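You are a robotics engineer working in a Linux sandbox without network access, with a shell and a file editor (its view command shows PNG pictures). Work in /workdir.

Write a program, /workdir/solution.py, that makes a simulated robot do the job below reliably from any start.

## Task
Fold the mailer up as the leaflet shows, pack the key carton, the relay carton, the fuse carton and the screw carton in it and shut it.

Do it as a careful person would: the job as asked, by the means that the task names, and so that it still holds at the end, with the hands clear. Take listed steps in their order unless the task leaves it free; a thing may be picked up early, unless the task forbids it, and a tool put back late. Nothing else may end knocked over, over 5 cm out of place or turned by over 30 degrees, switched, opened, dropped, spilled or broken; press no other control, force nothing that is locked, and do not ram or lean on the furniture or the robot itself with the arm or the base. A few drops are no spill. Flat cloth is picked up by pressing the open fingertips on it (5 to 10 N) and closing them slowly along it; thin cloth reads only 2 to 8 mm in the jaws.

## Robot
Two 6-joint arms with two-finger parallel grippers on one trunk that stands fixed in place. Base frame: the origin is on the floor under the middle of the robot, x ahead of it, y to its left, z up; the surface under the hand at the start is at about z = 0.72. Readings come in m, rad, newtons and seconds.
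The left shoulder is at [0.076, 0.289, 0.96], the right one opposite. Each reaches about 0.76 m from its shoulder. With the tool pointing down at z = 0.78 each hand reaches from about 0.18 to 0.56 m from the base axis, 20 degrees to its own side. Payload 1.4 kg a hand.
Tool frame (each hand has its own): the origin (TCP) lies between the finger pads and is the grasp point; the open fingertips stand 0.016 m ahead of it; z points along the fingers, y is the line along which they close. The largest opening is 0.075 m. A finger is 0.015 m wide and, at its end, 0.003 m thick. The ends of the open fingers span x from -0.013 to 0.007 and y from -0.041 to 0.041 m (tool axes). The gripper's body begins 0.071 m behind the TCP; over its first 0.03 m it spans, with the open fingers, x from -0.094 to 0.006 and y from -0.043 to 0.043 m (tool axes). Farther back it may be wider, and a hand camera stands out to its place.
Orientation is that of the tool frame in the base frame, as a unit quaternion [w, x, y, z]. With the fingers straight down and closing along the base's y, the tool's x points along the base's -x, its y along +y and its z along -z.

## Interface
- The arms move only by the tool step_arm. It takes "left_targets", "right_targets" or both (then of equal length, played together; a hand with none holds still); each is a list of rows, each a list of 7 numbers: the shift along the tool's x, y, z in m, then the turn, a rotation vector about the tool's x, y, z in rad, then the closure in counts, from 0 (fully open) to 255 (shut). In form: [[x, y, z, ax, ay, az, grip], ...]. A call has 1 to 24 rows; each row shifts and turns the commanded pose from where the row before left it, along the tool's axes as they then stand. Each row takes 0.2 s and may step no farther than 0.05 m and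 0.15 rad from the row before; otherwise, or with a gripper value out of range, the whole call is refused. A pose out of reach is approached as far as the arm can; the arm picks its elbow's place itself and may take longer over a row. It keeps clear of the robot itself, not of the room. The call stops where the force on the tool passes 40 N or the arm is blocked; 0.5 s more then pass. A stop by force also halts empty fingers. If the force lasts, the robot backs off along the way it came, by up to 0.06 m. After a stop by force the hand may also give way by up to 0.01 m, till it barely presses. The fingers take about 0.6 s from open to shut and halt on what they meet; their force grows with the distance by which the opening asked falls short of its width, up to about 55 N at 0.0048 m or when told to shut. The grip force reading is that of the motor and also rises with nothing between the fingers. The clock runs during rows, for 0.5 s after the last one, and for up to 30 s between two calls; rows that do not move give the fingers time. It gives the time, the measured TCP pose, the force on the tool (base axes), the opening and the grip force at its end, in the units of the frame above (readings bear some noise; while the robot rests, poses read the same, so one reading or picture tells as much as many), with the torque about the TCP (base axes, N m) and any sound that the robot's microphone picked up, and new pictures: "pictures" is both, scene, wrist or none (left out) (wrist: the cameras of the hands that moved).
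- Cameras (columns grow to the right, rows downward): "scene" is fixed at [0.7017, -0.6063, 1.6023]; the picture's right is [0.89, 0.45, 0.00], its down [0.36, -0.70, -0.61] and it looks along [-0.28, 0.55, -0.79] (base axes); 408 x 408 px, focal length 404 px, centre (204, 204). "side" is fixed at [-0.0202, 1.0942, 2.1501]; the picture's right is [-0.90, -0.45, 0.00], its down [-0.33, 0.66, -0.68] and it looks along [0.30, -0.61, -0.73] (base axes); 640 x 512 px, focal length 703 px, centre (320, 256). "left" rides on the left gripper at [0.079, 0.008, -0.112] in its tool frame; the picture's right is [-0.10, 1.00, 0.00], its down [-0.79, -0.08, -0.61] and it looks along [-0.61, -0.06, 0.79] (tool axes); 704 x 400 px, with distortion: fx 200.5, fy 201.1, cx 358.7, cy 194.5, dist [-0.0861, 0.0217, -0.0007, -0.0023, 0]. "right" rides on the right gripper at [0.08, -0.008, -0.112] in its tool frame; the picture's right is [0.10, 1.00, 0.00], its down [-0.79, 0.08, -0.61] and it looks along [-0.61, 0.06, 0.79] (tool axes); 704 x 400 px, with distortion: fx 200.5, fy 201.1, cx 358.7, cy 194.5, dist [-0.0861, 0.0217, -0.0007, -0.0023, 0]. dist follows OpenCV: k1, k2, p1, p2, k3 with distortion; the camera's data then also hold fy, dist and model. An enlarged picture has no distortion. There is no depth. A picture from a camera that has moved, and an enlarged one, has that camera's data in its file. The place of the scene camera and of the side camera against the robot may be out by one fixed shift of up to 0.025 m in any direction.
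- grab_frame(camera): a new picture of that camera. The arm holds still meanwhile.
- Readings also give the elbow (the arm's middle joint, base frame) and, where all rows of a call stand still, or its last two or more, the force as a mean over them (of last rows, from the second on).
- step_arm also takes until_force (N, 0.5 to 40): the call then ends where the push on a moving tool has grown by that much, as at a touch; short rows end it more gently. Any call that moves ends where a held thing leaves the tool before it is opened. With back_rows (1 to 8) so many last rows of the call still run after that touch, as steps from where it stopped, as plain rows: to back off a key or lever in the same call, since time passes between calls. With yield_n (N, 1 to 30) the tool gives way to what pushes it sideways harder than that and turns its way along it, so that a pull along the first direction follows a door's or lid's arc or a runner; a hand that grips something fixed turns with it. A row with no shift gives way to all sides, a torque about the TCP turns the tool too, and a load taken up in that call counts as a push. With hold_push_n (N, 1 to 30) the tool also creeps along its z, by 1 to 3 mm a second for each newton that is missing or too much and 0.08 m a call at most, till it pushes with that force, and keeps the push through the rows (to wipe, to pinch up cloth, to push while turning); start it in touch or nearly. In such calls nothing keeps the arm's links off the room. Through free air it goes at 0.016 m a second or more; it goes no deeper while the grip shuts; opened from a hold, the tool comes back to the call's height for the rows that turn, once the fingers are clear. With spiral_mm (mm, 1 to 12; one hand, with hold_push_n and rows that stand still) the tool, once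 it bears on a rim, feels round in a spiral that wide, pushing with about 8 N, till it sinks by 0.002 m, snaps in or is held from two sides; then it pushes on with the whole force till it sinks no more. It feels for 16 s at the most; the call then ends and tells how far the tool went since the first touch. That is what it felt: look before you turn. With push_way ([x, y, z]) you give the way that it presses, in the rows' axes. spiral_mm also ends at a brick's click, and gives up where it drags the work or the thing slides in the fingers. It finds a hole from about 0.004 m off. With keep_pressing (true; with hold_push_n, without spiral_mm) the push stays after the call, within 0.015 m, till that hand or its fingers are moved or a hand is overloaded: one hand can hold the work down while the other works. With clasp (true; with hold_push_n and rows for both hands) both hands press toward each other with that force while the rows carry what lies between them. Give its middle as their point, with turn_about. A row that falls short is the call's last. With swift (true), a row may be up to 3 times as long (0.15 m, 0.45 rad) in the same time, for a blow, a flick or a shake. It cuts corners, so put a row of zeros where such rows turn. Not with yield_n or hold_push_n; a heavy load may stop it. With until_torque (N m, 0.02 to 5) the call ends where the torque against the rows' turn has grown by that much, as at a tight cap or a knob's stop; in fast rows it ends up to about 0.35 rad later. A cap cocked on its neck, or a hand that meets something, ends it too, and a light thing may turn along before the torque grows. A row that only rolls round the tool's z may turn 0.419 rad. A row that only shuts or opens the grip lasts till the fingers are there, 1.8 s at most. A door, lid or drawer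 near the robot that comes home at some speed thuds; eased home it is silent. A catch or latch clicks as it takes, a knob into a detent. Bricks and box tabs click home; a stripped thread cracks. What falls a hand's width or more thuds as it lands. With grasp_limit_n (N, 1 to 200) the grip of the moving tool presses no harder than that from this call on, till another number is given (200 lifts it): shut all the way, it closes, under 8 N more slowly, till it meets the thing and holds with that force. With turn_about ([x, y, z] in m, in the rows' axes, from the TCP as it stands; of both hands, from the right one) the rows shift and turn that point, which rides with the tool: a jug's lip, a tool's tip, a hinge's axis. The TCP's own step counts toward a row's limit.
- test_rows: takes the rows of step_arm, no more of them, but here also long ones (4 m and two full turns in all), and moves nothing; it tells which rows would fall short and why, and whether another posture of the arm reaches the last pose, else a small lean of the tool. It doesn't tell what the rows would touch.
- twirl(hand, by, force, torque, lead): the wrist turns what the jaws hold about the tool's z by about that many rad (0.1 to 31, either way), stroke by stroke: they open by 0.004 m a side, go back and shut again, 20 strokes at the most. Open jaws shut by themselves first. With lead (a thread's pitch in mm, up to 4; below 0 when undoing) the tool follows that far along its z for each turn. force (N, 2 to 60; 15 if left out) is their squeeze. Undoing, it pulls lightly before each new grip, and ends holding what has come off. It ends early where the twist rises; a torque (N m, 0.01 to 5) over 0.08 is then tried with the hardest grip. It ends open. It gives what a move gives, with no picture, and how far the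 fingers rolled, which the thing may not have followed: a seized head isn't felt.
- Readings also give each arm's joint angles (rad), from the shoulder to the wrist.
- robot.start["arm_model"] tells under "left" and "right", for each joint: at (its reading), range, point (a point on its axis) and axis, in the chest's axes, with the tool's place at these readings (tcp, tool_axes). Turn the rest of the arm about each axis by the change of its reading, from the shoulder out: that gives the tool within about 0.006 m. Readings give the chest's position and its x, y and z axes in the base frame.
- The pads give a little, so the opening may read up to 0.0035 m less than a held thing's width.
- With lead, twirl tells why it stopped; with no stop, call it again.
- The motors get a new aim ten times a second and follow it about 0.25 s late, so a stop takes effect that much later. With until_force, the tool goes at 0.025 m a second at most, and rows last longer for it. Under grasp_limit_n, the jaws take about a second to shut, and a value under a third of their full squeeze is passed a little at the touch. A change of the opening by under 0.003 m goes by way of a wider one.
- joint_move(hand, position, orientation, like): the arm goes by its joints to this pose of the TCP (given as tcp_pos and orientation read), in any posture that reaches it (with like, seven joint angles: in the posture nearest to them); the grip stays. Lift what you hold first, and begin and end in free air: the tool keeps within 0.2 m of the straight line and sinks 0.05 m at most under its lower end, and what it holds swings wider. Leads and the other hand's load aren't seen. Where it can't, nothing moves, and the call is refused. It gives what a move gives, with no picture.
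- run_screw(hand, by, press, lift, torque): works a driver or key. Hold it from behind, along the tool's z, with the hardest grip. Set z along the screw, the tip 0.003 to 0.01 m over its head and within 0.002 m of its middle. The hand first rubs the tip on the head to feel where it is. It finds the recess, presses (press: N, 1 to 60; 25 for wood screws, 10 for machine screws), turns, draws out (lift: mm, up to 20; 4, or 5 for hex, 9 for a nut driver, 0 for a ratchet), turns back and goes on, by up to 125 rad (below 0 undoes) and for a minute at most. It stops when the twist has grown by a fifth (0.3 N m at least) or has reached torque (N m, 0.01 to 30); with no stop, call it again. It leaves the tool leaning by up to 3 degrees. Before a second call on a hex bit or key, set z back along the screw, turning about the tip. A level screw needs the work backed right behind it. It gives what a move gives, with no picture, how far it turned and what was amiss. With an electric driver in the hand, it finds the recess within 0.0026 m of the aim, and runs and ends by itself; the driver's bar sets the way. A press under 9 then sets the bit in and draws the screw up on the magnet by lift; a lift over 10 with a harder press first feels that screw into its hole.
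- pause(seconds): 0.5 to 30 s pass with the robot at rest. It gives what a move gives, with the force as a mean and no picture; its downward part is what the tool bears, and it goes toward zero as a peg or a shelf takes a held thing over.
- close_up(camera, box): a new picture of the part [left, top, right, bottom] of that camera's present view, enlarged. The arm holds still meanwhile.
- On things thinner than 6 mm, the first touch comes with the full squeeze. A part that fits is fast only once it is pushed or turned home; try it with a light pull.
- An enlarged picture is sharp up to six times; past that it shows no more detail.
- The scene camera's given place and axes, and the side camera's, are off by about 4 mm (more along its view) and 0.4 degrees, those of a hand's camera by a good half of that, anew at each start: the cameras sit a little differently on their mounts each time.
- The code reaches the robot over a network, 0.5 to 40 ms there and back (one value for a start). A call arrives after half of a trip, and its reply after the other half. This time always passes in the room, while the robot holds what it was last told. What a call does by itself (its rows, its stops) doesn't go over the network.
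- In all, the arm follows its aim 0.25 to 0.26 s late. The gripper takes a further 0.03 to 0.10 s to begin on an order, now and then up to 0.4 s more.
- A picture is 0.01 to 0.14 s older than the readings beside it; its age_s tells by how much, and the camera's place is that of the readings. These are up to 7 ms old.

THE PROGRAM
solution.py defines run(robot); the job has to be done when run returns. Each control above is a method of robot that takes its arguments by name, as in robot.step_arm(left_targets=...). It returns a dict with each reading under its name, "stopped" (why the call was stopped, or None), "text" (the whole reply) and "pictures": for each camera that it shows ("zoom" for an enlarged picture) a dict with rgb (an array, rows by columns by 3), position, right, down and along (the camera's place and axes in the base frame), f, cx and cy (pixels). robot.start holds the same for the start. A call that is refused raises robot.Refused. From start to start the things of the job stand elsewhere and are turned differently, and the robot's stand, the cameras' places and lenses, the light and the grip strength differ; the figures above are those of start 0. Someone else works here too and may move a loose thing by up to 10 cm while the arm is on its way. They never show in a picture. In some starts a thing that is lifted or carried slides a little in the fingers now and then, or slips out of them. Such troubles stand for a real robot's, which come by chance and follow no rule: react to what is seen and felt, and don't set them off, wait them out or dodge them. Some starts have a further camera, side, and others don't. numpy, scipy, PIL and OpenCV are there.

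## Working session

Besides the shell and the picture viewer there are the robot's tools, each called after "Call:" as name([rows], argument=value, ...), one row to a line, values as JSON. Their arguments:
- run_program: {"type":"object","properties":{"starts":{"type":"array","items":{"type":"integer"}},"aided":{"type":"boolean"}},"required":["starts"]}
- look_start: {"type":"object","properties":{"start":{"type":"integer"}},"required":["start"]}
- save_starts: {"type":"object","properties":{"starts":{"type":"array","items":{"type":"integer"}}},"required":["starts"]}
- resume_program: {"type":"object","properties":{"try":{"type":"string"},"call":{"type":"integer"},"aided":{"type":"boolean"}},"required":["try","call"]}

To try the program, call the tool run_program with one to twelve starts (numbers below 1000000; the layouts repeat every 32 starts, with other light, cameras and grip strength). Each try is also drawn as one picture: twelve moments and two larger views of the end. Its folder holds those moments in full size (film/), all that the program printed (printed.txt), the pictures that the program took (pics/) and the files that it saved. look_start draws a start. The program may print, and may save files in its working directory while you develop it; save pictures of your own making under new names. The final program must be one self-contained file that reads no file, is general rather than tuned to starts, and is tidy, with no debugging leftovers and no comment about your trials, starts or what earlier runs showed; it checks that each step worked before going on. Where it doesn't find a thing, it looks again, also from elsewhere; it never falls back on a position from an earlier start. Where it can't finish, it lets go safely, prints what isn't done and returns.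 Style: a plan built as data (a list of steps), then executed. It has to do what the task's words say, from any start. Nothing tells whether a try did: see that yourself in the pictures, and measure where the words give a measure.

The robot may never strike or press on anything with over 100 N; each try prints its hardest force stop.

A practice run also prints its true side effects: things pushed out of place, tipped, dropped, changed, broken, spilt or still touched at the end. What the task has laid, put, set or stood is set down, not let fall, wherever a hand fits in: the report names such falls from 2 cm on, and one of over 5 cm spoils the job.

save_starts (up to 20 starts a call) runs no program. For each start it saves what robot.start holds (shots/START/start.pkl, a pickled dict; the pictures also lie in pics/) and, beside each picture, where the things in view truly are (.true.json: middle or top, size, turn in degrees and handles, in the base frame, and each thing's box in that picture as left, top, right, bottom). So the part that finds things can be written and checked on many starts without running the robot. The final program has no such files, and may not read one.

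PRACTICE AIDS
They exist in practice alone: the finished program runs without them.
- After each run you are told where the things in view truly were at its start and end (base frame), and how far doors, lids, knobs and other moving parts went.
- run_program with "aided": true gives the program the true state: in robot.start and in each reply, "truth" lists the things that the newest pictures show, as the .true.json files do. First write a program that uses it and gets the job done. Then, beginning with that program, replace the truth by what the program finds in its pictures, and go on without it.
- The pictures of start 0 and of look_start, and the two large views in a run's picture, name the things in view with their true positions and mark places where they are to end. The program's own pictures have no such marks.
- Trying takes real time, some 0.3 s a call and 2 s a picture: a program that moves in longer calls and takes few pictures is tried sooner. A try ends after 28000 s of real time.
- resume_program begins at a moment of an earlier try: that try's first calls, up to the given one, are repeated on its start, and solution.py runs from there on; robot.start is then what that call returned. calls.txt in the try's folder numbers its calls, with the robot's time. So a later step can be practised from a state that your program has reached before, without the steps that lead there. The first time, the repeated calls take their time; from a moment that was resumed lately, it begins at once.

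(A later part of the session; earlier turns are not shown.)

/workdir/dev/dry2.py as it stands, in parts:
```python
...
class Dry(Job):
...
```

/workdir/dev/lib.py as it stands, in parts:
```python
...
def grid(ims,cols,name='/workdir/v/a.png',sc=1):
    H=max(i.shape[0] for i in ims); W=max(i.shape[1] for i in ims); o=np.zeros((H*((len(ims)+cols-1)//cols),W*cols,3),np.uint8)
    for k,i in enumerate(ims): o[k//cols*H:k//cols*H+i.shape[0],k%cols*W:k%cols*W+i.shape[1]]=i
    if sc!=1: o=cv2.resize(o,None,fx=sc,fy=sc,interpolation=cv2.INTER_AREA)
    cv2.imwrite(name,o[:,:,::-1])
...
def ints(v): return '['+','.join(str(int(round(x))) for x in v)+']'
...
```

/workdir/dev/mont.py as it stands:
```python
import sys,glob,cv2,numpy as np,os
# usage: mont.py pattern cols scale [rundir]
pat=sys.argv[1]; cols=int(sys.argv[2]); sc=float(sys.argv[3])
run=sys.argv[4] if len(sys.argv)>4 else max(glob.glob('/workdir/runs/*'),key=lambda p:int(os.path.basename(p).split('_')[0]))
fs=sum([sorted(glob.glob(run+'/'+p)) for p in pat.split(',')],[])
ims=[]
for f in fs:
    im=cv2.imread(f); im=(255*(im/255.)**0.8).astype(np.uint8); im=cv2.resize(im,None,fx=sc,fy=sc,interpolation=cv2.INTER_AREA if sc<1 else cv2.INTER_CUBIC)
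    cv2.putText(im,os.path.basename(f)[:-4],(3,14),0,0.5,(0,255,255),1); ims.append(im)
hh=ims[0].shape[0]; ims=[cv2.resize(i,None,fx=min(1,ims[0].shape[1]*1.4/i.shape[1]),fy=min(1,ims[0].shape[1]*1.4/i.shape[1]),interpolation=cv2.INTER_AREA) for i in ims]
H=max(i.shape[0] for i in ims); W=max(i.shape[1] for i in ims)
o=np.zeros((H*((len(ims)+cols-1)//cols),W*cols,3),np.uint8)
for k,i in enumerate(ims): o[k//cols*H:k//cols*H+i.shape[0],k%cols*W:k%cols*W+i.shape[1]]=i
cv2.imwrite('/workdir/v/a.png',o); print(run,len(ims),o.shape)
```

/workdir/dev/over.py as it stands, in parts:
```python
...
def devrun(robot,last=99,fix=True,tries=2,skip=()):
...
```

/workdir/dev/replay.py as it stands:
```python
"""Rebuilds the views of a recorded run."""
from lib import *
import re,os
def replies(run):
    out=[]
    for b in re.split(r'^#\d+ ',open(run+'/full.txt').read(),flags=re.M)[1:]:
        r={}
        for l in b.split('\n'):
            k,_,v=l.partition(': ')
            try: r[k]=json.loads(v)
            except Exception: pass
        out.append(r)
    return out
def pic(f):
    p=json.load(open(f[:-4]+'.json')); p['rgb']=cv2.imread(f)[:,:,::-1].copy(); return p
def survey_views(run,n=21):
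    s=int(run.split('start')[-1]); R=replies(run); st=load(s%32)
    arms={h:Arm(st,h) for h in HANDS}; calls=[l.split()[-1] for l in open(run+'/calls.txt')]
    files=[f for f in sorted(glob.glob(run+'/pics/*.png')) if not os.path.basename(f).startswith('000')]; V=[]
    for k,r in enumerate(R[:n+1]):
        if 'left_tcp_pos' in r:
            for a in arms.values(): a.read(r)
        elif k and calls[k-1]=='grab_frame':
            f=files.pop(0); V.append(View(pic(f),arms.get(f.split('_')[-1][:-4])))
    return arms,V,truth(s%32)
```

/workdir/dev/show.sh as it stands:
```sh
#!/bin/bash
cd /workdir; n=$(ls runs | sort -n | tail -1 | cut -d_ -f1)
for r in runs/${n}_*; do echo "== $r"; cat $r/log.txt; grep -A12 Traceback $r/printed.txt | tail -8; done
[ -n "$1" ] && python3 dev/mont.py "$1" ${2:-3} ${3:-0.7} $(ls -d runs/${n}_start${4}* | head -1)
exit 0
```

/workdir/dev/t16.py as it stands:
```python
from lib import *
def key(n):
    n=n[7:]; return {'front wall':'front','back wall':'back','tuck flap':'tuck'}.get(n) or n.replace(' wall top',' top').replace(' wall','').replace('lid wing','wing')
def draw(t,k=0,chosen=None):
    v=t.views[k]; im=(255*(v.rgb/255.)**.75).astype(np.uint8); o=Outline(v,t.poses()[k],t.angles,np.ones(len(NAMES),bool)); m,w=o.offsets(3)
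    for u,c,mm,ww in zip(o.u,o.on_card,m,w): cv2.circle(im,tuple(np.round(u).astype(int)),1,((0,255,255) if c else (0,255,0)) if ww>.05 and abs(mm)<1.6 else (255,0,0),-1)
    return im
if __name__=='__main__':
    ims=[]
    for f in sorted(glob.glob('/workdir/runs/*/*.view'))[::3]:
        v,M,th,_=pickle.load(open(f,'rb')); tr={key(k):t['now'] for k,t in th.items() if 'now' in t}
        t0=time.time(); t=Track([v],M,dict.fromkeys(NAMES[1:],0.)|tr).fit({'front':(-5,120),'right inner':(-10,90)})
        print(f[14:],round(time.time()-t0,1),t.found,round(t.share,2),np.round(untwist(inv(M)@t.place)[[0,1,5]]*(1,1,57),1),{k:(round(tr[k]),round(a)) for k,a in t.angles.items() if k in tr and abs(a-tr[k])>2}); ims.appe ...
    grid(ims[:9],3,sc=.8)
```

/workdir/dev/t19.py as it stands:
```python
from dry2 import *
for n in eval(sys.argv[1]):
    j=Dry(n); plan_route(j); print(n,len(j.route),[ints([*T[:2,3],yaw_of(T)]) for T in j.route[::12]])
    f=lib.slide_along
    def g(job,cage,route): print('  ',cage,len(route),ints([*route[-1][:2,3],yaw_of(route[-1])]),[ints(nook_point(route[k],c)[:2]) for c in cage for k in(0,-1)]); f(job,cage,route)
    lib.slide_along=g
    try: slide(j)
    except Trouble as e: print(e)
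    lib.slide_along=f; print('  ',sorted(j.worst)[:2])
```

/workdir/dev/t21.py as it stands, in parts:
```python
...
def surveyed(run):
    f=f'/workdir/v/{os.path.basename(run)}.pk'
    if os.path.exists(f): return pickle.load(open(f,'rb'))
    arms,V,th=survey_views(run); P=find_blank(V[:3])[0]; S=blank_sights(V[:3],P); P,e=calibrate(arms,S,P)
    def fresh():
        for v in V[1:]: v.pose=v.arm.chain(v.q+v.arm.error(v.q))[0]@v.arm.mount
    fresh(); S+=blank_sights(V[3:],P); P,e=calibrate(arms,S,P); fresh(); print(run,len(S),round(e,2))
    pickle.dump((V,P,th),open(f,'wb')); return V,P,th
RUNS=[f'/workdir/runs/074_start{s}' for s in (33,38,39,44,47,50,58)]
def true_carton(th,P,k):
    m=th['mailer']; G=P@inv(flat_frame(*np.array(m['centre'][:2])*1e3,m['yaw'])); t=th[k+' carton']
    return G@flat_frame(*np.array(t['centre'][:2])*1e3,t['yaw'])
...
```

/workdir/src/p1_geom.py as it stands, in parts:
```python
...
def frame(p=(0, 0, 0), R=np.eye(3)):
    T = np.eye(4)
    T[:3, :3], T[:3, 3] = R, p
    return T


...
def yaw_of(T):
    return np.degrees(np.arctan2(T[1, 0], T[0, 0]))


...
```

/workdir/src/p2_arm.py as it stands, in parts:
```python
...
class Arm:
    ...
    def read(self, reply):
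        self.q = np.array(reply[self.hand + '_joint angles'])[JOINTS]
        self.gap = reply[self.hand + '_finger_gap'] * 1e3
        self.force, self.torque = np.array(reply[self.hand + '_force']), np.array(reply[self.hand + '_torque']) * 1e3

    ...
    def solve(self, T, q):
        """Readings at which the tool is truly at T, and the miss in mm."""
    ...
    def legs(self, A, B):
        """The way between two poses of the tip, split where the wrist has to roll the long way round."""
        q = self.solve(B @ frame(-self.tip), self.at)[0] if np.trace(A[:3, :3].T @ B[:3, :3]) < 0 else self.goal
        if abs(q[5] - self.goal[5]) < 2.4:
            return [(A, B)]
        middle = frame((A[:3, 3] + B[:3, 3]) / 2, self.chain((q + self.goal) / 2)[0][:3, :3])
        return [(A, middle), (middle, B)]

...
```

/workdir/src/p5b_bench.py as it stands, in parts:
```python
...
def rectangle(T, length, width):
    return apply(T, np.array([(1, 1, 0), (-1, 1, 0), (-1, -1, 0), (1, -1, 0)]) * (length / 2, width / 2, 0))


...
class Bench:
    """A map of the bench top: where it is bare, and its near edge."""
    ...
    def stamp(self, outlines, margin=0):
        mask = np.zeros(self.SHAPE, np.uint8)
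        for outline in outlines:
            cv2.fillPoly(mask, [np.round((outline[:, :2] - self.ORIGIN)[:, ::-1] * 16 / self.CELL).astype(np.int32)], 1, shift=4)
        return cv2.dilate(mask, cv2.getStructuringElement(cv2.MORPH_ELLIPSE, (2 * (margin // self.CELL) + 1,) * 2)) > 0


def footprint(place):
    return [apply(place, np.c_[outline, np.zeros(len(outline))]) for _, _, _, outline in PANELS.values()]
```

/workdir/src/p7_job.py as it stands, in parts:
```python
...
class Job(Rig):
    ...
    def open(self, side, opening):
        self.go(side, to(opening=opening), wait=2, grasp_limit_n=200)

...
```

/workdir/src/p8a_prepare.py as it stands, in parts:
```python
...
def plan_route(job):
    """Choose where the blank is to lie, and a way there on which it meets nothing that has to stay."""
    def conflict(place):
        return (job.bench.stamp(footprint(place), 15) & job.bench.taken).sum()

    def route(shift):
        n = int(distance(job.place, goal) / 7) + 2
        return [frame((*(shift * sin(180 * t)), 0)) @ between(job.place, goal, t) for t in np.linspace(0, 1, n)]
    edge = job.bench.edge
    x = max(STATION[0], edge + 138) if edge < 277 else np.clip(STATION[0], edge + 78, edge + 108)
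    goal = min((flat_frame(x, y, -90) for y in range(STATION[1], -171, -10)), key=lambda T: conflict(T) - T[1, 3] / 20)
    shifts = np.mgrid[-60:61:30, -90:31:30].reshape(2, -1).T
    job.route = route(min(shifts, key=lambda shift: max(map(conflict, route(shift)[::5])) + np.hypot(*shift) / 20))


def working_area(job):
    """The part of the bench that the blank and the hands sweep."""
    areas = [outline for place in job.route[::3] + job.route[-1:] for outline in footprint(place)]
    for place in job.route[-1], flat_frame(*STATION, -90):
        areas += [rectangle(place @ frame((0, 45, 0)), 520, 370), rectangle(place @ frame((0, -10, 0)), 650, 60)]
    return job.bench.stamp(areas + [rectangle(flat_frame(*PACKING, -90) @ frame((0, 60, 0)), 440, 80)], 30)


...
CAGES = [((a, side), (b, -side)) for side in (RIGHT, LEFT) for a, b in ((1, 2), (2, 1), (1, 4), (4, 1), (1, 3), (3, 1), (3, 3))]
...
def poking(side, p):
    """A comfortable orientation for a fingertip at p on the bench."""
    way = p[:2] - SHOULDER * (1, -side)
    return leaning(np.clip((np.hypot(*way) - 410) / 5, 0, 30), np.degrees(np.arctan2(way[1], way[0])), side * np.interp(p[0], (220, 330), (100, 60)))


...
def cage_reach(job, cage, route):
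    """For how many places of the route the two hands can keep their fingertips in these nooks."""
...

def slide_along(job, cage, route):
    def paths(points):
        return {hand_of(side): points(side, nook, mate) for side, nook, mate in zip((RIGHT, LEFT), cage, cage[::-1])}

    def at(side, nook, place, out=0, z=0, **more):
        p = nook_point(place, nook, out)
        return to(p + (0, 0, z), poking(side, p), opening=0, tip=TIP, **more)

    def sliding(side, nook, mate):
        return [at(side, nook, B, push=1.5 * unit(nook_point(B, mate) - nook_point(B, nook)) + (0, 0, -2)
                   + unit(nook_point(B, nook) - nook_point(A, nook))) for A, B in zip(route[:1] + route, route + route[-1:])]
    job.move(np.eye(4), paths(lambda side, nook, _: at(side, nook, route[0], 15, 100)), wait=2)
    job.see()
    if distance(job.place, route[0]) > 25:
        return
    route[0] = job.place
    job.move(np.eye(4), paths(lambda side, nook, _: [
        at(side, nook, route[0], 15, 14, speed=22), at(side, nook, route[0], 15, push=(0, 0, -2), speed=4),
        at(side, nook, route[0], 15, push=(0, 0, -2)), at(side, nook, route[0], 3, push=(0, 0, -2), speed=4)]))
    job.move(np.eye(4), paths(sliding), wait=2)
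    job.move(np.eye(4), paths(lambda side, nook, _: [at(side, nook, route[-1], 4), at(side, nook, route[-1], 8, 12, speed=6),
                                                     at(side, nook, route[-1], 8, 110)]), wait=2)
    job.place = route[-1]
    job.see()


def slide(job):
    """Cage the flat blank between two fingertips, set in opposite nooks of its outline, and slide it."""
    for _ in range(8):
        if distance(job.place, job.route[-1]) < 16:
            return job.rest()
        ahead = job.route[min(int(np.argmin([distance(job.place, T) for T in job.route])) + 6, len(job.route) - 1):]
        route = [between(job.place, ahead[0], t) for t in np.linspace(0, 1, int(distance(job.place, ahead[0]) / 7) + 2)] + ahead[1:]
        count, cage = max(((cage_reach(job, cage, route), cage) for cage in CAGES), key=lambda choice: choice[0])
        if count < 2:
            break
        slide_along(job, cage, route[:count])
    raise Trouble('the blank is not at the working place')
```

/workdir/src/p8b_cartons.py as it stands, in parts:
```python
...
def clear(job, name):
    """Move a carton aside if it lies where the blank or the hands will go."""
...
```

```bash
cd /workdir/dev; cat > t24.py <<'E'
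from dry2 import *
from t21 import surveyed,RUNS,true_carton
ims=[]
for r in RUNS:
    V,P,th=surveyed(r); n=int(r[-2:])%32; j=Dry(n); j.place=P; j.cartons={k:true_carton(th,P,k) for k in CARTONS}
    j.bench=b=Bench(V[1:],footprint(P)+[rectangle(T,*CARTONS[k][:2]) for k,T in j.cartons.items()]); plan_route(j)
    im=np.zeros((*b.SHAPE,3),np.uint8); im[...,2]=working_area(j)*120; im[...,0]=b.taken*200; im[...,1]=b.stamp(footprint(j.route[-1]))*90+b.stamp([rectangle(T,*CARTONS[k][:2]) for k,T in j.cartons.items()])*160
    im[int((b.edge-60)/5)]=255; ims.append(im[::-1,::-1].copy()); print(n,b.edge,[ints([*T[:2,3],yaw_of(T)]) for T in j.route[::14]])
grid(ims,4)
j=Dry(26); plan_route(j)
for k in CARTONS: clear(j,k)
f=j.cmd
def cmd(a,g,T,push):
    c=f(a,g,T,push)
    if a.hand=='right': L.append(f"{ints(T[:3,3])}{np.round(a.goal,1)}")
    return c
L=[]; j.cmd=cmd; slide(j); print('\n'.join(L[:14]+L[-10:]))
E
python3 t24.py; python3 t19.py "[1]"
```

```text
1 122.5 ['[366,-64,25]', '[353,-85,-1]', '[349,-97,-27]', '[360,-94,-53]', '[383,-78,-79]']
6 327.5 ['[476,14,-131]', '[449,-18,-116]', '[423,-50,-100]']
7 187.5 ['[383,-100,-134]', '[390,-100,-108]']
12 327.5 ['[471,-145,-122]', '[441,-111,-107]', '[412,-77,-93]']
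15 232.5 ['[365,-44,-80]']
18 127.5 ['[306,-217,-133]', '[337,-187,-118]', '[368,-156,-103]']
26 237.5 ['[363,31,-105]', '[382,-31,-96]']
[297,-389,811][-0.5  0.2  2.3  0.6  1.6  1.2]
[294,-378,812][-0.5  0.2  2.4  0.6  1.6  1.3]
[291,-366,813][-0.5  0.1  2.4  0.6  1.6  1.5]
[288,-354,814][-0.4  0.1  2.5  0.6  1.6  1.7]
[285,-342,815][-0.4  0.   2.5  0.6  1.6  1.8]
[282,-331,816][-0.3 -0.   2.5  0.6  1.6  2. ]
[279,-319,818][-0.2 -0.1  2.6  0.6  1.6  2.2]
[276,-307,819][-0.2 -0.1  2.6  0.6  1.6  2.4]
[274,-295,820][-0.1 -0.2  2.6  0.6  1.6  2.6]
[271,-283,821][ 0.  -0.2  2.7  0.6  1.6  2.9]
[268,-271,822][ 0.1 -0.2  2.7  0.7  1.6  3.1]
[265,-260,823][ 0.2 -0.2  2.7  0.7  1.6  3.3]
[262,-248,824][ 0.3 -0.2  2.7  0.7  1.6  3.6]
[259,-236,825][ 0.4 -0.2  2.6  0.7  1.6  3.8]
[322,-237,846][0.3 0.2 2.1 0.8 1.6 5.5]
[327,-241,847][0.3 0.3 2.1 0.8 1.5 5.6]
[332,-246,848][0.2 0.3 2.  0.8 1.4 5.6]
[337,-251,849][0.2 0.3 2.  0.8 1.4 5.7]
[342,-255,850][0.1 0.3 2.  0.8 1.3 5.7]
[347,-260,851][0.  0.3 2.  0.8 1.3 5.7]
[351,-264,852][-0.   0.3  1.9  0.8  1.2  5.8]
[356,-269,853][-0.1  0.4  1.9  0.8  1.2  5.8]
[360,-273,853][-0.1  0.4  1.9  0.8  1.1  5.9]
[365,-278,854][-0.2  0.4  1.9  0.8  1.   6. ]
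1 63 ['[371,-68,26]', '[359,-86,4]', '[352,-97,-19]', '[356,-98,-41]', '[370,-89,-64]', '[391,-73,-86]']
   ((1, -1), (2, 1)) 7 [366,-75,18] ['[255,-200]', '[232,-189]', '[487,64]', '[500,39]']
the blank is not at the working place
   []
```

View /workdir/v/a.png

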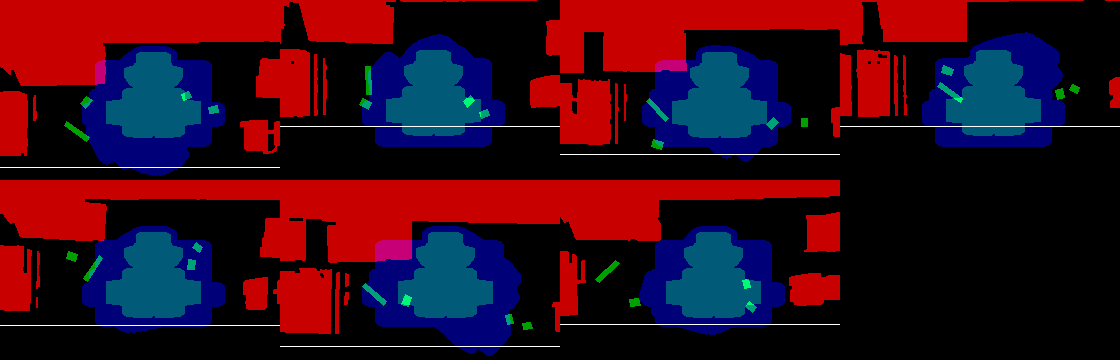

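```bash
cd /workdir; python3 - <<'E'
p='/workdir/src/p2_arm.py'; s=open(p).read()
a=s.index("        q = self.solve(B @ frame(-self.tip), self.at)[0] if"); b=s.index("        middle = frame(")
s=s[:a]+'''        if np.trace(A[:3, :3].T @ B[:3, :3]) > 0:
            return [(A, B)]
        q = self.solve(B @ frame(-self.tip), self.at)[0]
'''+s[b:]
s=s.replace("split where the wrist has to roll the long way round.","split in two where the wrist has far to roll.")
open(p,'w').write(s)
p='/workdir/src/p8a_prepare.py'; s=open(p).read()
s=s.replace('''    shifts = np.mgrid[-60:61:30, -90:31:30].reshape(2, -1).T
    job.route = route(min(shifts, key=lambda shift: max(map(conflict, route(shift)[::5])) + np.hypot(*shift) / 20))
''','''    shifts = sorted(np.mgrid[-60:91:30, -90:31:30].reshape(2, -1).T, key=lambda shift: max(map(conflict, route(shift)[::5])) + np.hypot(*shift) / 20)
    job.route = route(next((shift for shift in shifts if can_slide(job, route(shift))), shifts[0]))
''')
s=s.replace('''def slide_along''','''def best_cage(job, route):
    return max(((cage_reach(job, cage, route), cage) for cage in CAGES), key=lambda choice: choice[0])


def can_slide(job, route):
    count = best_cage(job, route)[0]
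    return count == len(route) or count > 5 and can_slide(job, route[count - 1:])


def slide_along''')
s=s.replace("        count, cage = max(((cage_reach(job, cage, route), cage) for cage in CAGES), key=lambda choice: choice[0])\n","        count, cage = best_cage(job, route)\n")
open(p,'w').write(s)
E
cd dev; time python3 t19.py "[1,5,30,26,29,18,6,12]"
```

```text
1 63 ['[371,-68,26]', '[393,-103,4]', '[408,-125,-19]', '[414,-127,-41]', '[409,-109,-64]', '[397,-76,-86]']
   ((1, -1), (4, 1)) 34 [413,-129,-30] ['[255,-200]', '[238,-106]', '[353,191]', '[617,31]']
   ((1, 1), (2, -1)) 33 [395,-70,-90] ['[519,-269]', '[327,-232]', '[307,11]', '[463,92]']
   [(-1, 'l', 'slide_along:156'), (np.float64(-0.17), 'l', 'slide_along:156')]
5 61 ['[450,-71,13]', '[404,-71,-8]', '[371,-71,-28]', '[360,-70,-49]', '[371,-70,-69]', '[395,-70,-90]']
   ((1, 1), (3, -1)) 64 [395,-70,-90] ['[623,-101]', '[327,-232]', '[308,28]', '[523,46]']
   []
30 65 ['[455,-141,12]', '[427,-180,-7]', '[405,-201,-26]', '[392,-195,-45]', '[389,-159,-64]', '[393,-101,-84]']
   ((1, 1), (3, -1)) 68 [395,-80,-90] ['[628,-174]', '[327,-242]', '[315,-39]', '[523,36]']
   []
26 24 ['[355,25,-106]', '[376,-25,-98]']
   ((1, 1), (2, -1)) 24 [395,-70,-90] ['[245,-112]', '[327,-232]', '[465,162]', '[463,92]']
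   []
29 45 ['[379,-306,-109]', '[383,-242,-104]', '[388,-177,-99]', '[392,-113,-93]']
   ((2, 1), (1, -1)) 45 [395,-70,-90] ['[391,-481]', '[463,-232]', '[367,-131]', '[327,92]']
   []
18 42 ['[308,-212,-132]', '[333,-182,-120]', '[359,-152,-107]', '[384,-122,-95]']
   ((2, 1), (1, -1)) 42 [395,-110,-90] ['[250,-378]', '[463,-272]', '[366,-46]', '[327,52]']
   []
6 39 ['[478,12,-132]', '[452,-14,-119]', '[426,-40,-105]', '[399,-66,-92]']
   ((2, 1), (1, -1)) 39 [395,-70,-90] ['[420,-154]', '[463,-232]', '[536,178]', '[327,92]']
   []
12 33 ['[471,-148,-122]', '[443,-119,-110]', '[414,-90,-98]']
   ((2, 1), (1, -1)) 31 [400,-75,-92] ['[443,-321]', '[463,-239]', '[499,25]', '[338,89]']
   []
real	0m9.794s
user	0m9.806s
sys	0m0.127s
```

```bash
cd /workdir; python3 - <<'E'
p='/workdir/src/p8a_prepare.py'; s=open(p).read()
s=s.replace("return to(p + (0, 0, z), poking(side, p), opening=0","return to(p - z * poking(side, p)[:, 2], poking(side, p), opening=0")
open(p,'w').write(s)
E
cd dev; python3 t19.py "[1,5,30]" | grep -v '^   (('; cd ..; cat > solution.py <<'E'
import sys; sys.path.insert(0,'/workdir/dev')
from over import *
def run(robot):
    devrun(robot)
E
```

```text
1 63 ['[371,-68,26]', '[393,-103,4]', '[408,-125,-19]', '[414,-127,-41]', '[409,-109,-64]', '[397,-76,-86]']
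   []
5 61 ['[450,-71,13]', '[404,-71,-8]', '[371,-71,-28]', '[360,-70,-49]', '[371,-70,-69]', '[395,-70,-90]']
   []
30 65 ['[455,-141,12]', '[427,-180,-7]', '[405,-201,-26]', '[392,-195,-45]', '[389,-159,-64]', '[393,-101,-84]']
   []
```

Call:
run_program(starts=[60,48,33,38], aided=true)

```text
start 60: the program ran to its end; ended at 93 s after 73 calls; force stops 0; side effects: none; picture: runs/075_start60/film.png
truly, at the start (base frame, m): mailer middle [0.373, -0.12, 0.721], turned -91.0 degrees; key carton middle [0.305, 0.154, 0.728], turned -101.0 degrees; mailer inside top [0.377, -0.12, 0.723], turned -91.0 degrees; relay carton middle [0.5, 0.094, 0.73], turned -6.0 degrees; fuse carton middle [0.466, -0.332, 0.728], turned -17.0 degrees; screw carton middle [0.334, -0.416, 0.728], turned -169.0 degrees; mailer left front ear middle [0.283, 0.009, 0.721], turned to -0.0 degrees (shut 90.0, open 0.0); mailer right front ear middle [0.28, -0.246, 0.721], turned to -0.0 degrees (shut 90.0, open 0.0); mailer right outer wall middle [0.371, -0.255, 0.721], turned to 0.0 degrees (shut 90.0, open 0.0); mailer right wall top middle [0.371, -0.29, 0.721], turned to 0.0 degrees (shut 90.0, open 0.0); mailer left wall top middle [0.376, 0.05, 0.721], turned to 0.0 degrees (shut 90.0, open 0.0); mailer right inner wall middle [0.37, -0.324, 0.721], turned to 0.0 degrees (shut 90.0, open 0.0); mailer left outer wall middle [0.375, 0.015, 0.721], turned to 0.0 degrees (shut 90.0, open 0.0); mailer left inner wall middle [0.376, 0.084, 0.721], turned to 0.0 degrees (shut 90.0, open 0.0); mailer front wall middle [0.28, -0.119, 0.721], turned to 0.0 degrees (shut 90.0, open 0.0); mailer right back ear middle [0.463, -0.249, 0.721], turned to 0.0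 degrees (shut 90.0, open 0.0)
truly, at the end (base frame, m): mailer middle [0.373, -0.12, 0.721], turned -91.0 degrees; key carton middle [0.305, 0.154, 0.728], turned -101.0 degrees; mailer inside top [0.377, -0.12, 0.723], turned -91.0 degrees; relay carton middle [0.5, 0.094, 0.73], turned -6.0 degrees; fuse carton middle [0.466, -0.332, 0.728], turned -17.0 degrees; screw carton middle [0.334, -0.416, 0.728], turned -169.0 degrees; mailer right inner wall middle [0.37, -0.324, 0.721], turned to 0.0 degrees (shut 90.0, open 0.0); mailer left inner wall middle [0.376, 0.084, 0.721], turned to 0.0 degrees (shut 90.0, open 0.0); mailer right wall top middle [0.371, -0.29, 0.721], turned to 0.0 degrees (shut 90.0, open 0.0); mailer left wall top middle [0.376, 0.05, 0.721], turned to 0.0 degrees (shut 90.0, open 0.0); mailer right outer wall middle [0.371, -0.255, 0.721], turned to 0.0 degrees (shut 90.0, open 0.0); mailer left outer wall middle [0.375, 0.015, 0.721], turned to 0.0 degrees (shut 90.0, open 0.0); mailer left front ear middle [0.283, 0.009, 0.721], turned to -0.0 degrees (shut 90.0, open 0.0); mailer right front ear middle [0.28, -0.246, 0.721], turned to -0.0 degrees (shut 90.0, open 0.0); mailer right back ear middle [0.463, -0.249, 0.721], turned to 0.0 degrees (shut 90.0, open 0.0); mailer left back ear middle [0.467, 0.006, 0.721], turned to 0.0 degrees (shut 90.0, open 0.0)
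truly, parts that move: mailer left front ear turns from 90 (shut) to 0 (open) degrees: -0 at the start, -0 to -0 on the way, -0 at the end; mailer right front ear turns from 90 (shut) to 0 (open) degrees: -0 at the start, -0 to -0 on the way, -0 at the end; mailer right outer wall turns from 90 (shut) to 0 (open) degrees: 0 at the start, 0 to 0 on the way, 0 at the end; mailer right wall top turns from 90 (shut) to 0 (open) degrees: 0 at the start, 0 to 0 on the way, 0 at the end; mailer left wall top turns from 90 (shut) to 0 (open) degrees: 0 at the start, 0 to 0 on the way, 0 at the end; mailer right inner wall turns from 90 (shut) to 0 (open) degrees: 0 at the start, 0 to 0 on the way, 0 at the end; mailer left outer wall turns from 90 (shut) to 0 (open) degrees: 0 at the start, 0 to 0 on the way, 0 at the end; mailer left inner wall turns from 90 (shut) to 0 (open) degrees: 0 at the start, 0 to 0 on the way, 0 at the end
Could not clear the way of the key carton: the key carton is not seen
Could not clear the way of the key carton: the key carton is not seen

start 48: the program ran to its end; ended at 111 s after 73 calls; force stops 0; side effects: none; picture: runs/075_start48/film.png
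truly, at the start (base frame, m): mailer middle [0.346, -0.036, 0.721], turned -97.0 degrees; key carton middle [0.437, 0.283, 0.728], turned -136.0 degrees; mailer inside top [0.35, -0.036, 0.723], turned -97.0 degrees; relay carton middle [0.386, 0.44, 0.73], turned -121.0 degrees; fuse carton middle [0.222, -0.281, 0.728], turned 85.0 degrees; screw carton middle [0.35, -0.352, 0.728], turned 46.0 degrees; mailer right outer wall middle [0.329, -0.17, 0.721], turned to 0.0 degrees (shut 90.0, open 0.0); mailer right wall top middle [0.325, -0.204, 0.721], turned to 0.0 degrees (shut 90.0, open 0.0); mailer right back ear middle [0.421, -0.174, 0.721], turned to 0.0 degrees (shut 90.0, open 0.0); mailer right inner wall middle [0.32, -0.238, 0.721], turned to 0.0 degrees (shut 90.0, open 0.0); mailer left front ear middle [0.272, 0.102, 0.721], turned to -0.0 degrees (shut 90.0, open 0.0); mailer right front ear middle [0.239, -0.15, 0.721], turned to -0.0 degrees (shut 90.0, open 0.0); mailer left outer wall middle [0.364, 0.098, 0.721], turned to 0.0 degrees (shut 90.0, open 0.0); mailer left wall top middle [0.368, 0.133, 0.721], turned to 0.0 degrees (shut 90.0, open 0.0); mailer left inner wall middle [0.373, 0.167, 0.721], turned to 0.0 degrees (shut 90.0, open 0.0); mailer back wall middle [0.439, -0.048, 0.721], turned to -0.0 degrees (shut 90.0, open 0.0)
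truly, at the end (base frame, m): mailer middle [0.346, -0.036, 0.721], turned -97.0 degrees; key carton middle [0.437, 0.283, 0.728], turned -136.0 degrees; mailer inside top [0.35, -0.036, 0.723], turned -97.0 degrees; relay carton middle [0.386, 0.44, 0.73], turned -121.0 degrees; fuse carton middle [0.222, -0.281, 0.728], turned 85.0 degrees; screw carton middle [0.35, -0.352, 0.728], turned 46.0 degrees; mailer right inner wall middle [0.32, -0.238, 0.721], turned to 0.0 degrees (shut 90.0, open 0.0); mailer right wall top middle [0.325, -0.204, 0.721], turned to 0.0 degrees (shut 90.0, open 0.0); mailer left inner wall middle [0.373, 0.167, 0.721], turned to 0.0 degrees (shut 90.0, open 0.0); mailer left wall top middle [0.368, 0.133, 0.721], turned to 0.0 degrees (shut 90.0, open 0.0); mailer right outer wall middle [0.329, -0.17, 0.721], turned to 0.0 degrees (shut 90.0, open 0.0); mailer left outer wall middle [0.364, 0.098, 0.721], turned to 0.0 degrees (shut 90.0, open 0.0); mailer left front ear middle [0.272, 0.102, 0.721], turned to -0.0 degrees (shut 90.0, open 0.0); mailer right back ear middle [0.421, -0.174, 0.721], turned to 0.0 degrees (shut 90.0, open 0.0); mailer right front ear middle [0.239, -0.15, 0.721], turned to -0.0 degrees (shut 90.0, open 0.0); mailer left back ear middle [0.454, 0.079, 0.721], turned to 0.0 degrees (shut 90.0, open 0.0)
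truly, parts that move: mailer right outer wall turns from 90 (shut) to 0 (open) degrees: 0 at the start, 0 to 0 on the way, 0 at the end; mailer right wall top turns from 90 (shut) to 0 (open) degrees: 0 at the start, 0 to 0 on the way, 0 at the end; mailer right back ear turns from 90 (shut) to 0 (open) degrees: 0 at the start, 0 to 0 on the way, 0 at the end; mailer right inner wall turns from 90 (shut) to 0 (open) degrees: 0 at the start, 0 to 0 on the way, 0 at the end; mailer left front ear turns from 90 (shut) to 0 (open) degrees: -0 at the start, -0 to -0 on the way, -0 at the end; mailer right front ear turns from 90 (shut) to 0 (open) degrees: -0 at the start, -0 to -0 on the way, -0 at the end; mailer left outer wall turns from 90 (shut) to 0 (open) degrees: 0 at the start, 0 to 0 on the way, 0 at the end; mailer left wall top turns from 90 (shut) to 0 (open) degrees: 0 at the start, 0 to 0 on the way, 0 at the end
Could not clear the way of the key carton: the key carton keeps moving
Could not clear the way of the key carton: the key carton keeps moving

start 33: the program ran to its end; ended at 359 s after 186 calls; force stops 0; side effects: none; picture: runs/075_start33/film.png
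truly, at the start (base frame, m): mailer middle [0.371, -0.068, 0.721], turned 26.0 degrees; key carton middle [0.3, 0.309, 0.728], turned -125.0 degrees; mailer inside top [0.37, -0.064, 0.723], turned 26.0 degrees; relay carton middle [0.448, 0.264, 0.73], turned 140.0 degrees; fuse carton middle [0.485, -0.236, 0.728], turned 113.0 degrees; screw carton middle [0.416, -0.372, 0.728], turned 98.0 degrees; mailer lid middle [0.292, 0.098, 0.721], turned to -0.0 degrees (shut 90.0, open 0.0); mailer back wall middle [0.331, 0.016, 0.721], turned to -0.0 degrees (shut 90.0, open 0.0); mailer right lid wing middle [0.395, 0.149, 0.721], turned to 0.0 degrees (shut 90.0, open 0.0); mailer tuck flap middle [0.254, 0.177, 0.721], turned to -0.0 degrees (shut 90.0, open 0.0); mailer right back ear middle [0.447, 0.07, 0.721], turned to 0.0 degrees (shut 90.0, open 0.0); mailer left lid wing middle [0.187, 0.049, 0.721], turned to 0.0 degrees (shut 90.0, open 0.0); mailer left back ear middle [0.217, -0.04, 0.721], turned to 0.0 degrees (shut 90.0, open 0.0); mailer right outer wall middle [0.493, -0.01, 0.721], turned to 0.0 degrees (shut 90.0, open 0.0); mailer left front ear middle [0.296, -0.206, 0.721], turned to -0.0 degrees (shut 90.0, open 0.0); mailer left outer wall middle [0.25, -0.126, 0.721], turned to 0.0 degrees (shut 90.0, open 0.0)
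truly, at the end (base frame, m): mailer middle [0.413, -0.067, 0.745], turned -88.0 degrees; key carton middle [0.3, 0.309, 0.728], turned -125.0 degrees; mailer inside top [0.418, -0.067, 0.745], turned -88.0 degrees; relay carton middle [0.476, 0.283, 0.73], turned 0.0 degrees; fuse carton middle [0.504, -0.397, 0.728], turned 1.0 degrees; screw carton middle [0.424, -0.455, 0.728], turned 0.0 degrees; mailer right front ear middle [0.355, -0.191, 0.803], turned to -37.9 degrees (shut 90.0, open 0.0); mailer left front ear middle [0.345, 0.052, 0.803], turned to -37.9 degrees (shut 90.0, open 0.0); mailer right inner wall middle [0.422, -0.271, 0.746], turned to 0.2 degrees (shut 90.0, open 0.0); mailer left inner wall middle [0.405, 0.137, 0.745], turned to 0.8 degrees (shut 90.0, open 0.0); mailer right wall top middle [0.421, -0.236, 0.746], turned to 0.2 degrees (shut 90.0, open 0.0); mailer left wall top middle [0.406, 0.103, 0.745], turned to -0.8 degrees (shut 90.0, open 0.0); mailer right outer wall middle [0.419, -0.202, 0.745], turned to 0.3 degrees (shut 90.0, open 0.0); mailer left outer wall middle [0.408, 0.068, 0.745], turned to 0.1 degrees (shut 90.0, open 0.0); mailer left back ear middle [0.495, 0.064, 0.722], turned to 0.4 degrees (shut 90.0, open 0.0); mailer right back ear middle [0.506, -0.19, 0.722], turned to -0.1 degrees (shut 90.0, open 0.0)
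truly, parts that move: mailer lid turns from 90 (shut) to 0 (open) degrees: -0 at the start, -0 to 6.9 on the way, 0.5 at the end; mailer back wall turns from 90 (shut) to 0 (open) degrees: -0 at the start, -0.1 to 66.3 on the way, 21.9 at the end; mailer right lid wing turns from 90 (shut) to 0 (open) degrees: 0 at the start, 0 to 33.9 on the way, 13.7 at the end; mailer tuck flap turns from 90 (shut) to 0 (open) degrees: -0 at the start, -0 to 0.2 on the way, 0.2 at the end; mailer right back ear turns from 90 (shut) to 0 (open) degrees: 0 at the start, -0.1 to 0.2 on the way, -0.1 at the end; mailer left lid wing turns from 90 (shut) to 0 (open) degrees: 0 at the start, 0 to 0.1 on the way, 0.1 at the end; mailer left back ear turns from 90 (shut) to 0 (open) degrees: 0 at the start, 0 to 0.4 on the way, 0.4 at the end; mailer right outer wall turns from 90 (shut) to 0 (open) degrees: 0 at the start, 0 to 0.4 on the way, 0.3 at the end
Could not clear the way of the relay carton: stopped in row 20 (left hand): the held thing left the tool; the commanded pose is now the measured one
Could not fold the front wall up: the edge slipped from the fingers
Could not fold the back wall up: the mailer is not seen
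Could not get the hands clear: a pose was out of reach

start 38: the program ran to its end; ended at 156 s after 130 calls; force stops 0; side effects: none; picture: runs/075_start38/film.png
truly, at the start (base frame, m): mailer middle [0.478, 0.012, 0.721], turned -132.0 degrees; key carton middle [0.561, 0.252, 0.728], turned 180.0 degrees; mailer inside top [0.481, 0.009, 0.723], turned -132.0 degrees; relay carton middle [0.445, 0.27, 0.73], turned 63.0 degrees; fuse carton middle [0.384, -0.325, 0.728], turned -68.0 degrees; screw carton middle [0.448, -0.25, 0.728], turned -49.0 degrees; mailer front wall middle [0.409, 0.073, 0.721], turned to 0.0 degrees (shut 90.0, open 0.0); mailer right front ear middle [0.325, -0.023, 0.721], turned to -0.0 degrees (shut 90.0, open 0.0); mailer left front ear middle [0.494, 0.168, 0.721], turned to -0.0 degrees (shut 90.0, open 0.0); mailer right inner wall middle [0.343, -0.141, 0.721], turned to 0.0 degrees (shut 90.0, open 0.0); mailer right outer wall middle [0.388, -0.089, 0.721], turned to 0.0 degrees (shut 90.0, open 0.0); mailer right wall top middle [0.365, -0.116, 0.721], turned to 0.0 degrees (shut 90.0, open 0.0); mailer left outer wall middle [0.568, 0.113, 0.721], turned to 0.0 degrees (shut 90.0, open 0.0); mailer right back ear middle [0.462, -0.145, 0.721], turned to 0.0 degrees (shut 90.0, open 0.0); mailer left wall top middle [0.591, 0.139, 0.721], turned to 0.0 degrees (shut 90.0, open 0.0); mailer back wall middle [0.548, -0.05, 0.721], turned to -0.0 degrees (shut 90.0, open 0.0)
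truly, at the end (base frame, m): mailer middle [0.478, 0.012, 0.721], turned -132.0 degrees; key carton middle [0.561, 0.252, 0.728], turned 180.0 degrees; mailer inside top [0.481, 0.009, 0.723], turned -132.0 degrees; relay carton middle [0.445, 0.27, 0.73], turned 63.0 degrees; fuse carton middle [0.384, -0.325, 0.728], turned -68.0 degrees; screw carton middle [0.448, -0.25, 0.728], turned -49.0 degrees; mailer right inner wall middle [0.343, -0.141, 0.721], turned to 0.0 degrees (shut 90.0, open 0.0); mailer right wall top middle [0.365, -0.116, 0.721], turned to 0.0 degrees (shut 90.0, open 0.0); mailer right back ear middle [0.462, -0.145, 0.721], turned to 0.0 degrees (shut 90.0, open 0.0); mailer left front ear middle [0.494, 0.168, 0.721], turned to -0.0 degrees (shut 90.0, open 0.0); mailer right outer wall middle [0.388, -0.089, 0.721], turned to 0.0 degrees (shut 90.0, open 0.0); mailer front wall middle [0.409, 0.073, 0.721], turned to 0.0 degrees (shut 90.0, open 0.0); mailer right lid wing middle [0.54, -0.198, 0.721], turned to 0.0 degrees (shut 90.0, open 0.0); mailer left outer wall middle [0.568, 0.113, 0.721], turned to 0.0 degrees (shut 90.0, open 0.0); mailer right front ear middle [0.325, -0.023, 0.721], turned to -0.0 degrees (shut 90.0, open 0.0); mailer left wall top middle [0.591, 0.139, 0.721], turned to 0.0 degrees (shut 90.0, open 0.0)
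truly, parts that move: mailer front wall turns from 90 (shut) to 0 (open) degrees: 0 at the start, 0 to 0 on the way, 0 at the end; mailer right front ear turns from 90 (shut) to 0 (open) degrees: -0 at the start, -0 to -0 on the way, -0 at the end; mailer left front ear turns from 90 (shut) to 0 (open) degrees: -0 at the start, -0 to -0 on the way, -0 at the end; mailer right inner wall turns from 90 (shut) to 0 (open) degrees: 0 at the start, 0 to 0 on the way, 0 at the end; mailer right outer wall turns from 90 (shut) to 0 (open) degrees: 0 at the start, 0 to 0 on the way, 0 at the end; mailer right wall top turns from 90 (shut) to 0 (open) degrees: 0 at the start, 0 to 0 on the way, 0 at the end; mailer left outer wall turns from 90 (shut) to 0 (open) degrees: 0 at the start, 0 to 0 on the way, 0 at the end; mailer right back ear turns from 90 (shut) to 0 (open) degrees: 0 at the start, 0 to 0 on the way, 0 at the end
Could not clear the way of the key carton: the key carton keeps moving
Could not clear the way of the key carton: the key carton keeps moving
```

```bash
cd /workdir; dev/show.sh | cut -c1-260
```

```text
== runs/075_start33
  locate k [303,309] d[3,0],0
  locate r [450,263] d[2,-1],-5
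  locate f [483,-236] d[-2,0],-1
  locate s [414,-370] d[-2,2],-1
0 survey #0 17s d[0,0],-0.9 cpu15
  edge128 goal[395,-70]
  pick:51#23 r [450,265] d[2,1],-1
  #26 46s transfer:67 L[239,274,35] e[-11,-1,-2] F[1,0,0] gap31.6 STOP stopped in row 20 (left hand): the held thing left the tool; the commanded pose is now the measured one
3 clear('relay',) #21-26 FAIL stopped in row 20 (left hand): the held thing left the tool; the commanded pose is now the measured one
      d[0,0],-0.9
  pick:51#36 r [466,278] d[1,0],2
  pick:51#38 r [466,276] d[1,-2],2
  transfer:71#42 r None
  park:105#46 r [478,282] d[2,-1],0
3 clear #34 78s
  pick:51#48 f [483,-235] d[-2,1],-1
  transfer:71#52 f [500,-390] d[-6,-4],-1 tilt1
  park:105#56 f [499,-400] d[-5,-3],0
4 clear #46 96s
  pick:51#58 s [413,-370] d[-3,2],-1
  transfer:71#62 s [420,-455] d[-5,-5],-1 tilt1
  park:105#66 s [419,-459] d[-5,-4],1
5 clear #56 117s
  see#70 0.93/541 mv[0,1],-0.3 d[0,1],-1.2 
  see#76 0.96/485 mv[-22,22],16.1 d[-5,0],-0.7 
  see#79 0.93/536 mv[2,-3],0.5 d[-3,-2],-0.2 
  see#86 0.87/587 mv[-1,13],2.4 d[0,-2],-0.6 
  see#89 0.87/560 mv[0,1],-0.0 d[0,-1],-0.7 
  see#94 0.88/586 mv[-3,13],2.0 d[0,-2],-1.0 
  see#97 0.87/562 mv[0,0],0.0 d[0,-2],-1.0 
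  see#102 0.90/597 mv[-3,10],1.4 d[0,-2],-0.6 
6 slide #66 180s
7 fold_front() #103-112 FAIL the edge slipped from the fingers
      d[1,-2],-0.6
  see#142 0.97/779 mv[0,1],0.4 d[0,-2],-0.2 F86 lfe-37 rfe-37 
7 fold_front #118 265s
  see#161 0.87/654 mv[0,1],0.0 d[0,-1],-0.2 B30 lbe-2(0) rbe-3(0) 
8 start_back #142 312s
  #162 316s fold_back:99 R[175,205,34] e[0,3,-1] F[0,0,1] !!room[-0.16  1.89 -0.25  1.13  0.65  0.43] L[-183,-17,0] e[-3,-2,-2] F[0,-1,22] 
  #163 322s fold_back:100 R[75,44,120] e[0,-12,-11] F[0,4,0] !!room[ 0.14  1.78 -0.7   2.04  0.95 -0.12] 
  #164 323s fold_back:101 R[73,16,89] e[1,-16,-13] F[0,2,-1] !!room[ 0.21  1.94 -0.98  2.09  1.1  -0.07] 
  #165 324s fold_back:101 R[78,-16,65] e[8,-40,-8] F[-1,1,0] !!room[ 0.22  2.04 -1.07  2.06  1.1  -0.06] 
  #166 325s fold_back:101 R[76,-17,49] e[8,-43,-9] F[0,0,1] !!room[ 0.22  2.08 -1.08  2.03  1.1  -0.05] 
  #167 326s fold_back:101 R[76,-24,30] e[11,-52,-16] F[0,-1,1] !!room[ 0.23  2.11 -1.07  1.99  1.1  -0.04] 
  #168 329s bend_home:36 R[87,-43,3] e[22,-57,-26] F[2,2,13] !!room[ 0.28  2.16 -1.14  2.01  1.21 -0.01] 
  #170 336s fold_back:103 R[210,98,125] e[0,3,0] F[-1,-2,0] !!room[-0.2   1.69 -0.38  1.94  0.84 -0.25] 
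  #171 338s fold_back:104 R[199,-32,110] e[-1,-2,-10] F[0,1,0] !!room[-0.13  2.01 -1.34  2.48  1.08 -0.32] 
  #173 342s fold_back:105 R[198,-38,110] e[-1,-1,-10] F[0,0,0] !!room[-0.14  2.03 -1.39  2.5   1.08 -0.29] L[-202,-27,119] e[-2,-3,-1] F[1,-2,0] 
  #176 347s fold_back:106 L[-227,-24,144] e[-2,-1,-1] F[0,0,-1] R[224,-37,138] e[0,0,-7] F[-1,0,-1] !!room[-0.21  1.93 -1.31  2.55  1.09 -0.37] 
  #179 351s fold_back:106 L[-251,-23,169] e[0,-1,-1] F[0,0,-1] R[248,-36,168] e[-1,2,-2] F[-1,0,0] !!room[-0.28  1.83 -1.2   2.58  1.09 -0.45] 
  #182 355s fold_back:106 L[-276,-23,194] e[-1,-2,-1] F[1,0,0] R[272,-38,195] e[-1,1,0] F[-1,0,0] !!room[-0.34  1.72 -1.07  2.6   1.09 -0.52] 
  see#182 0.24/210+ mv[0,0],-0.0 B30 lbe-2 rbe-3 
9 fold_back() #161-182 FAIL the mailer is not seen
    rfe-38 lfe-38  d[0,-6],-0.2 tilt22
  #185 357s - L[-276,-23,194] e[-1,-2,-1] F[0,0,-2] R[273,-38,195] e[-1,1,0] F[0,0,0] !!room[-0.34  1.72 -1.07  2.6   1.09 -0.52] 
  #186 359s - L[-290,-25,263] e[1,-2,-3] F[1,-2,-1] R[288,-39,261] e[-1,3,-5] F[-2,-1,-2] !!room[-0.38  1.44 -0.78  2.61  1.1  -0.57]  | right hand out of reach, approached as far as the arm can: row 7 (row 7: joint 4 at its end (1 is at the shoulder); short b
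END 19 186
== runs/075_start38
  locate k [555,256] d[-6,4],0
  locate r [440,272] d[-5,2],6
  locate f [384,-319] d[0,6],0
  locate s [444,-245] d[-4,5],-1
0 survey #0 36s d[-1,-4],1.0 cpu16
  edge328 goal[406,-70]
  pick:51#32 k None
  locate k [554,257] d[-7,5],0
  pick:51#43 k None
  locate k [552,256] d[-9,4],0
  pick:51#54 k None
  locate k [552,257] d[-9,5],0
  pick:51#65 k None
  locate k [554,256] d[-7,4],0
2 clear('key',) #30-74 FAIL the key carton keeps moving
      d[-1,-4],1.0
  pick:51#82 k None
  locate k [553,257] d[-8,5],0
  pick:51#93 k None
  locate k [553,257] d[-8,5],0
  pick:51#104 k None
  locate k [553,257] d[-8,5],0
  pick:51#115 k None
  locate k [553,259] d[-8,7],0
2 clear('key',) #80-124 FAIL the key carton keeps moving
      d[-1,-4],1.0
END 26 130
== runs/075_start48
  locate k [445,263] d[8,-20],-2
  locate r [399,423] d[13,-17],-2
  locate f [207,-290] d[-15,-9],0
  locate s [333,-367] d[-17,-15],-3
0 survey #0 17s d[14,-3],-2.8 cpu15
  edge168 goal[395,-70]
  pick:51#23 k None
  locate k [445,263] d[8,-20],-4
  pick:51#28 k None
  locate k [445,263] d[8,-20],-4
  pick:51#33 k None
  locate k [445,263] d[8,-20],-4
  pick:51#38 k None
  locate k [445,263] d[8,-20],-4
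2 clear('key',) #21-41 FAIL the key carton keeps moving
      d[14,-3],-2.8
  pick:51#49 k None
  locate k [444,263] d[7,-20],-4
  pick:51#54 k None
  locate k [444,263] d[7,-20],-4
  pick:51#59 k None
  locate k [444,262] d[7,-21],-4
  pick:51#64 k None
  locate k [444,263] d[7,-20],-4
2 clear('key',) #47-67 FAIL the key carton keeps moving
      d[14,-3],-2.8
END 26 73
== runs/075_start60
  locate k [308,149] d[3,-5],-1
  locate r [503,90] d[3,-4],6
  locate f [463,-334] d[-3,-2],-1
  locate s [325,-417] d[-9,-1],-2
0 survey #0 36s d[2,0],-0.8 cpu18
  edge178 goal[395,-70]
  pick:51#35 k None
2 clear('key',) #33-47 FAIL the key carton is not seen
      d[2,0],-0.8
  pick:51#55 k None
2 clear('key',) #53-67 FAIL the key carton is not seen
      d[2,0],-0.8
END 26 73
```

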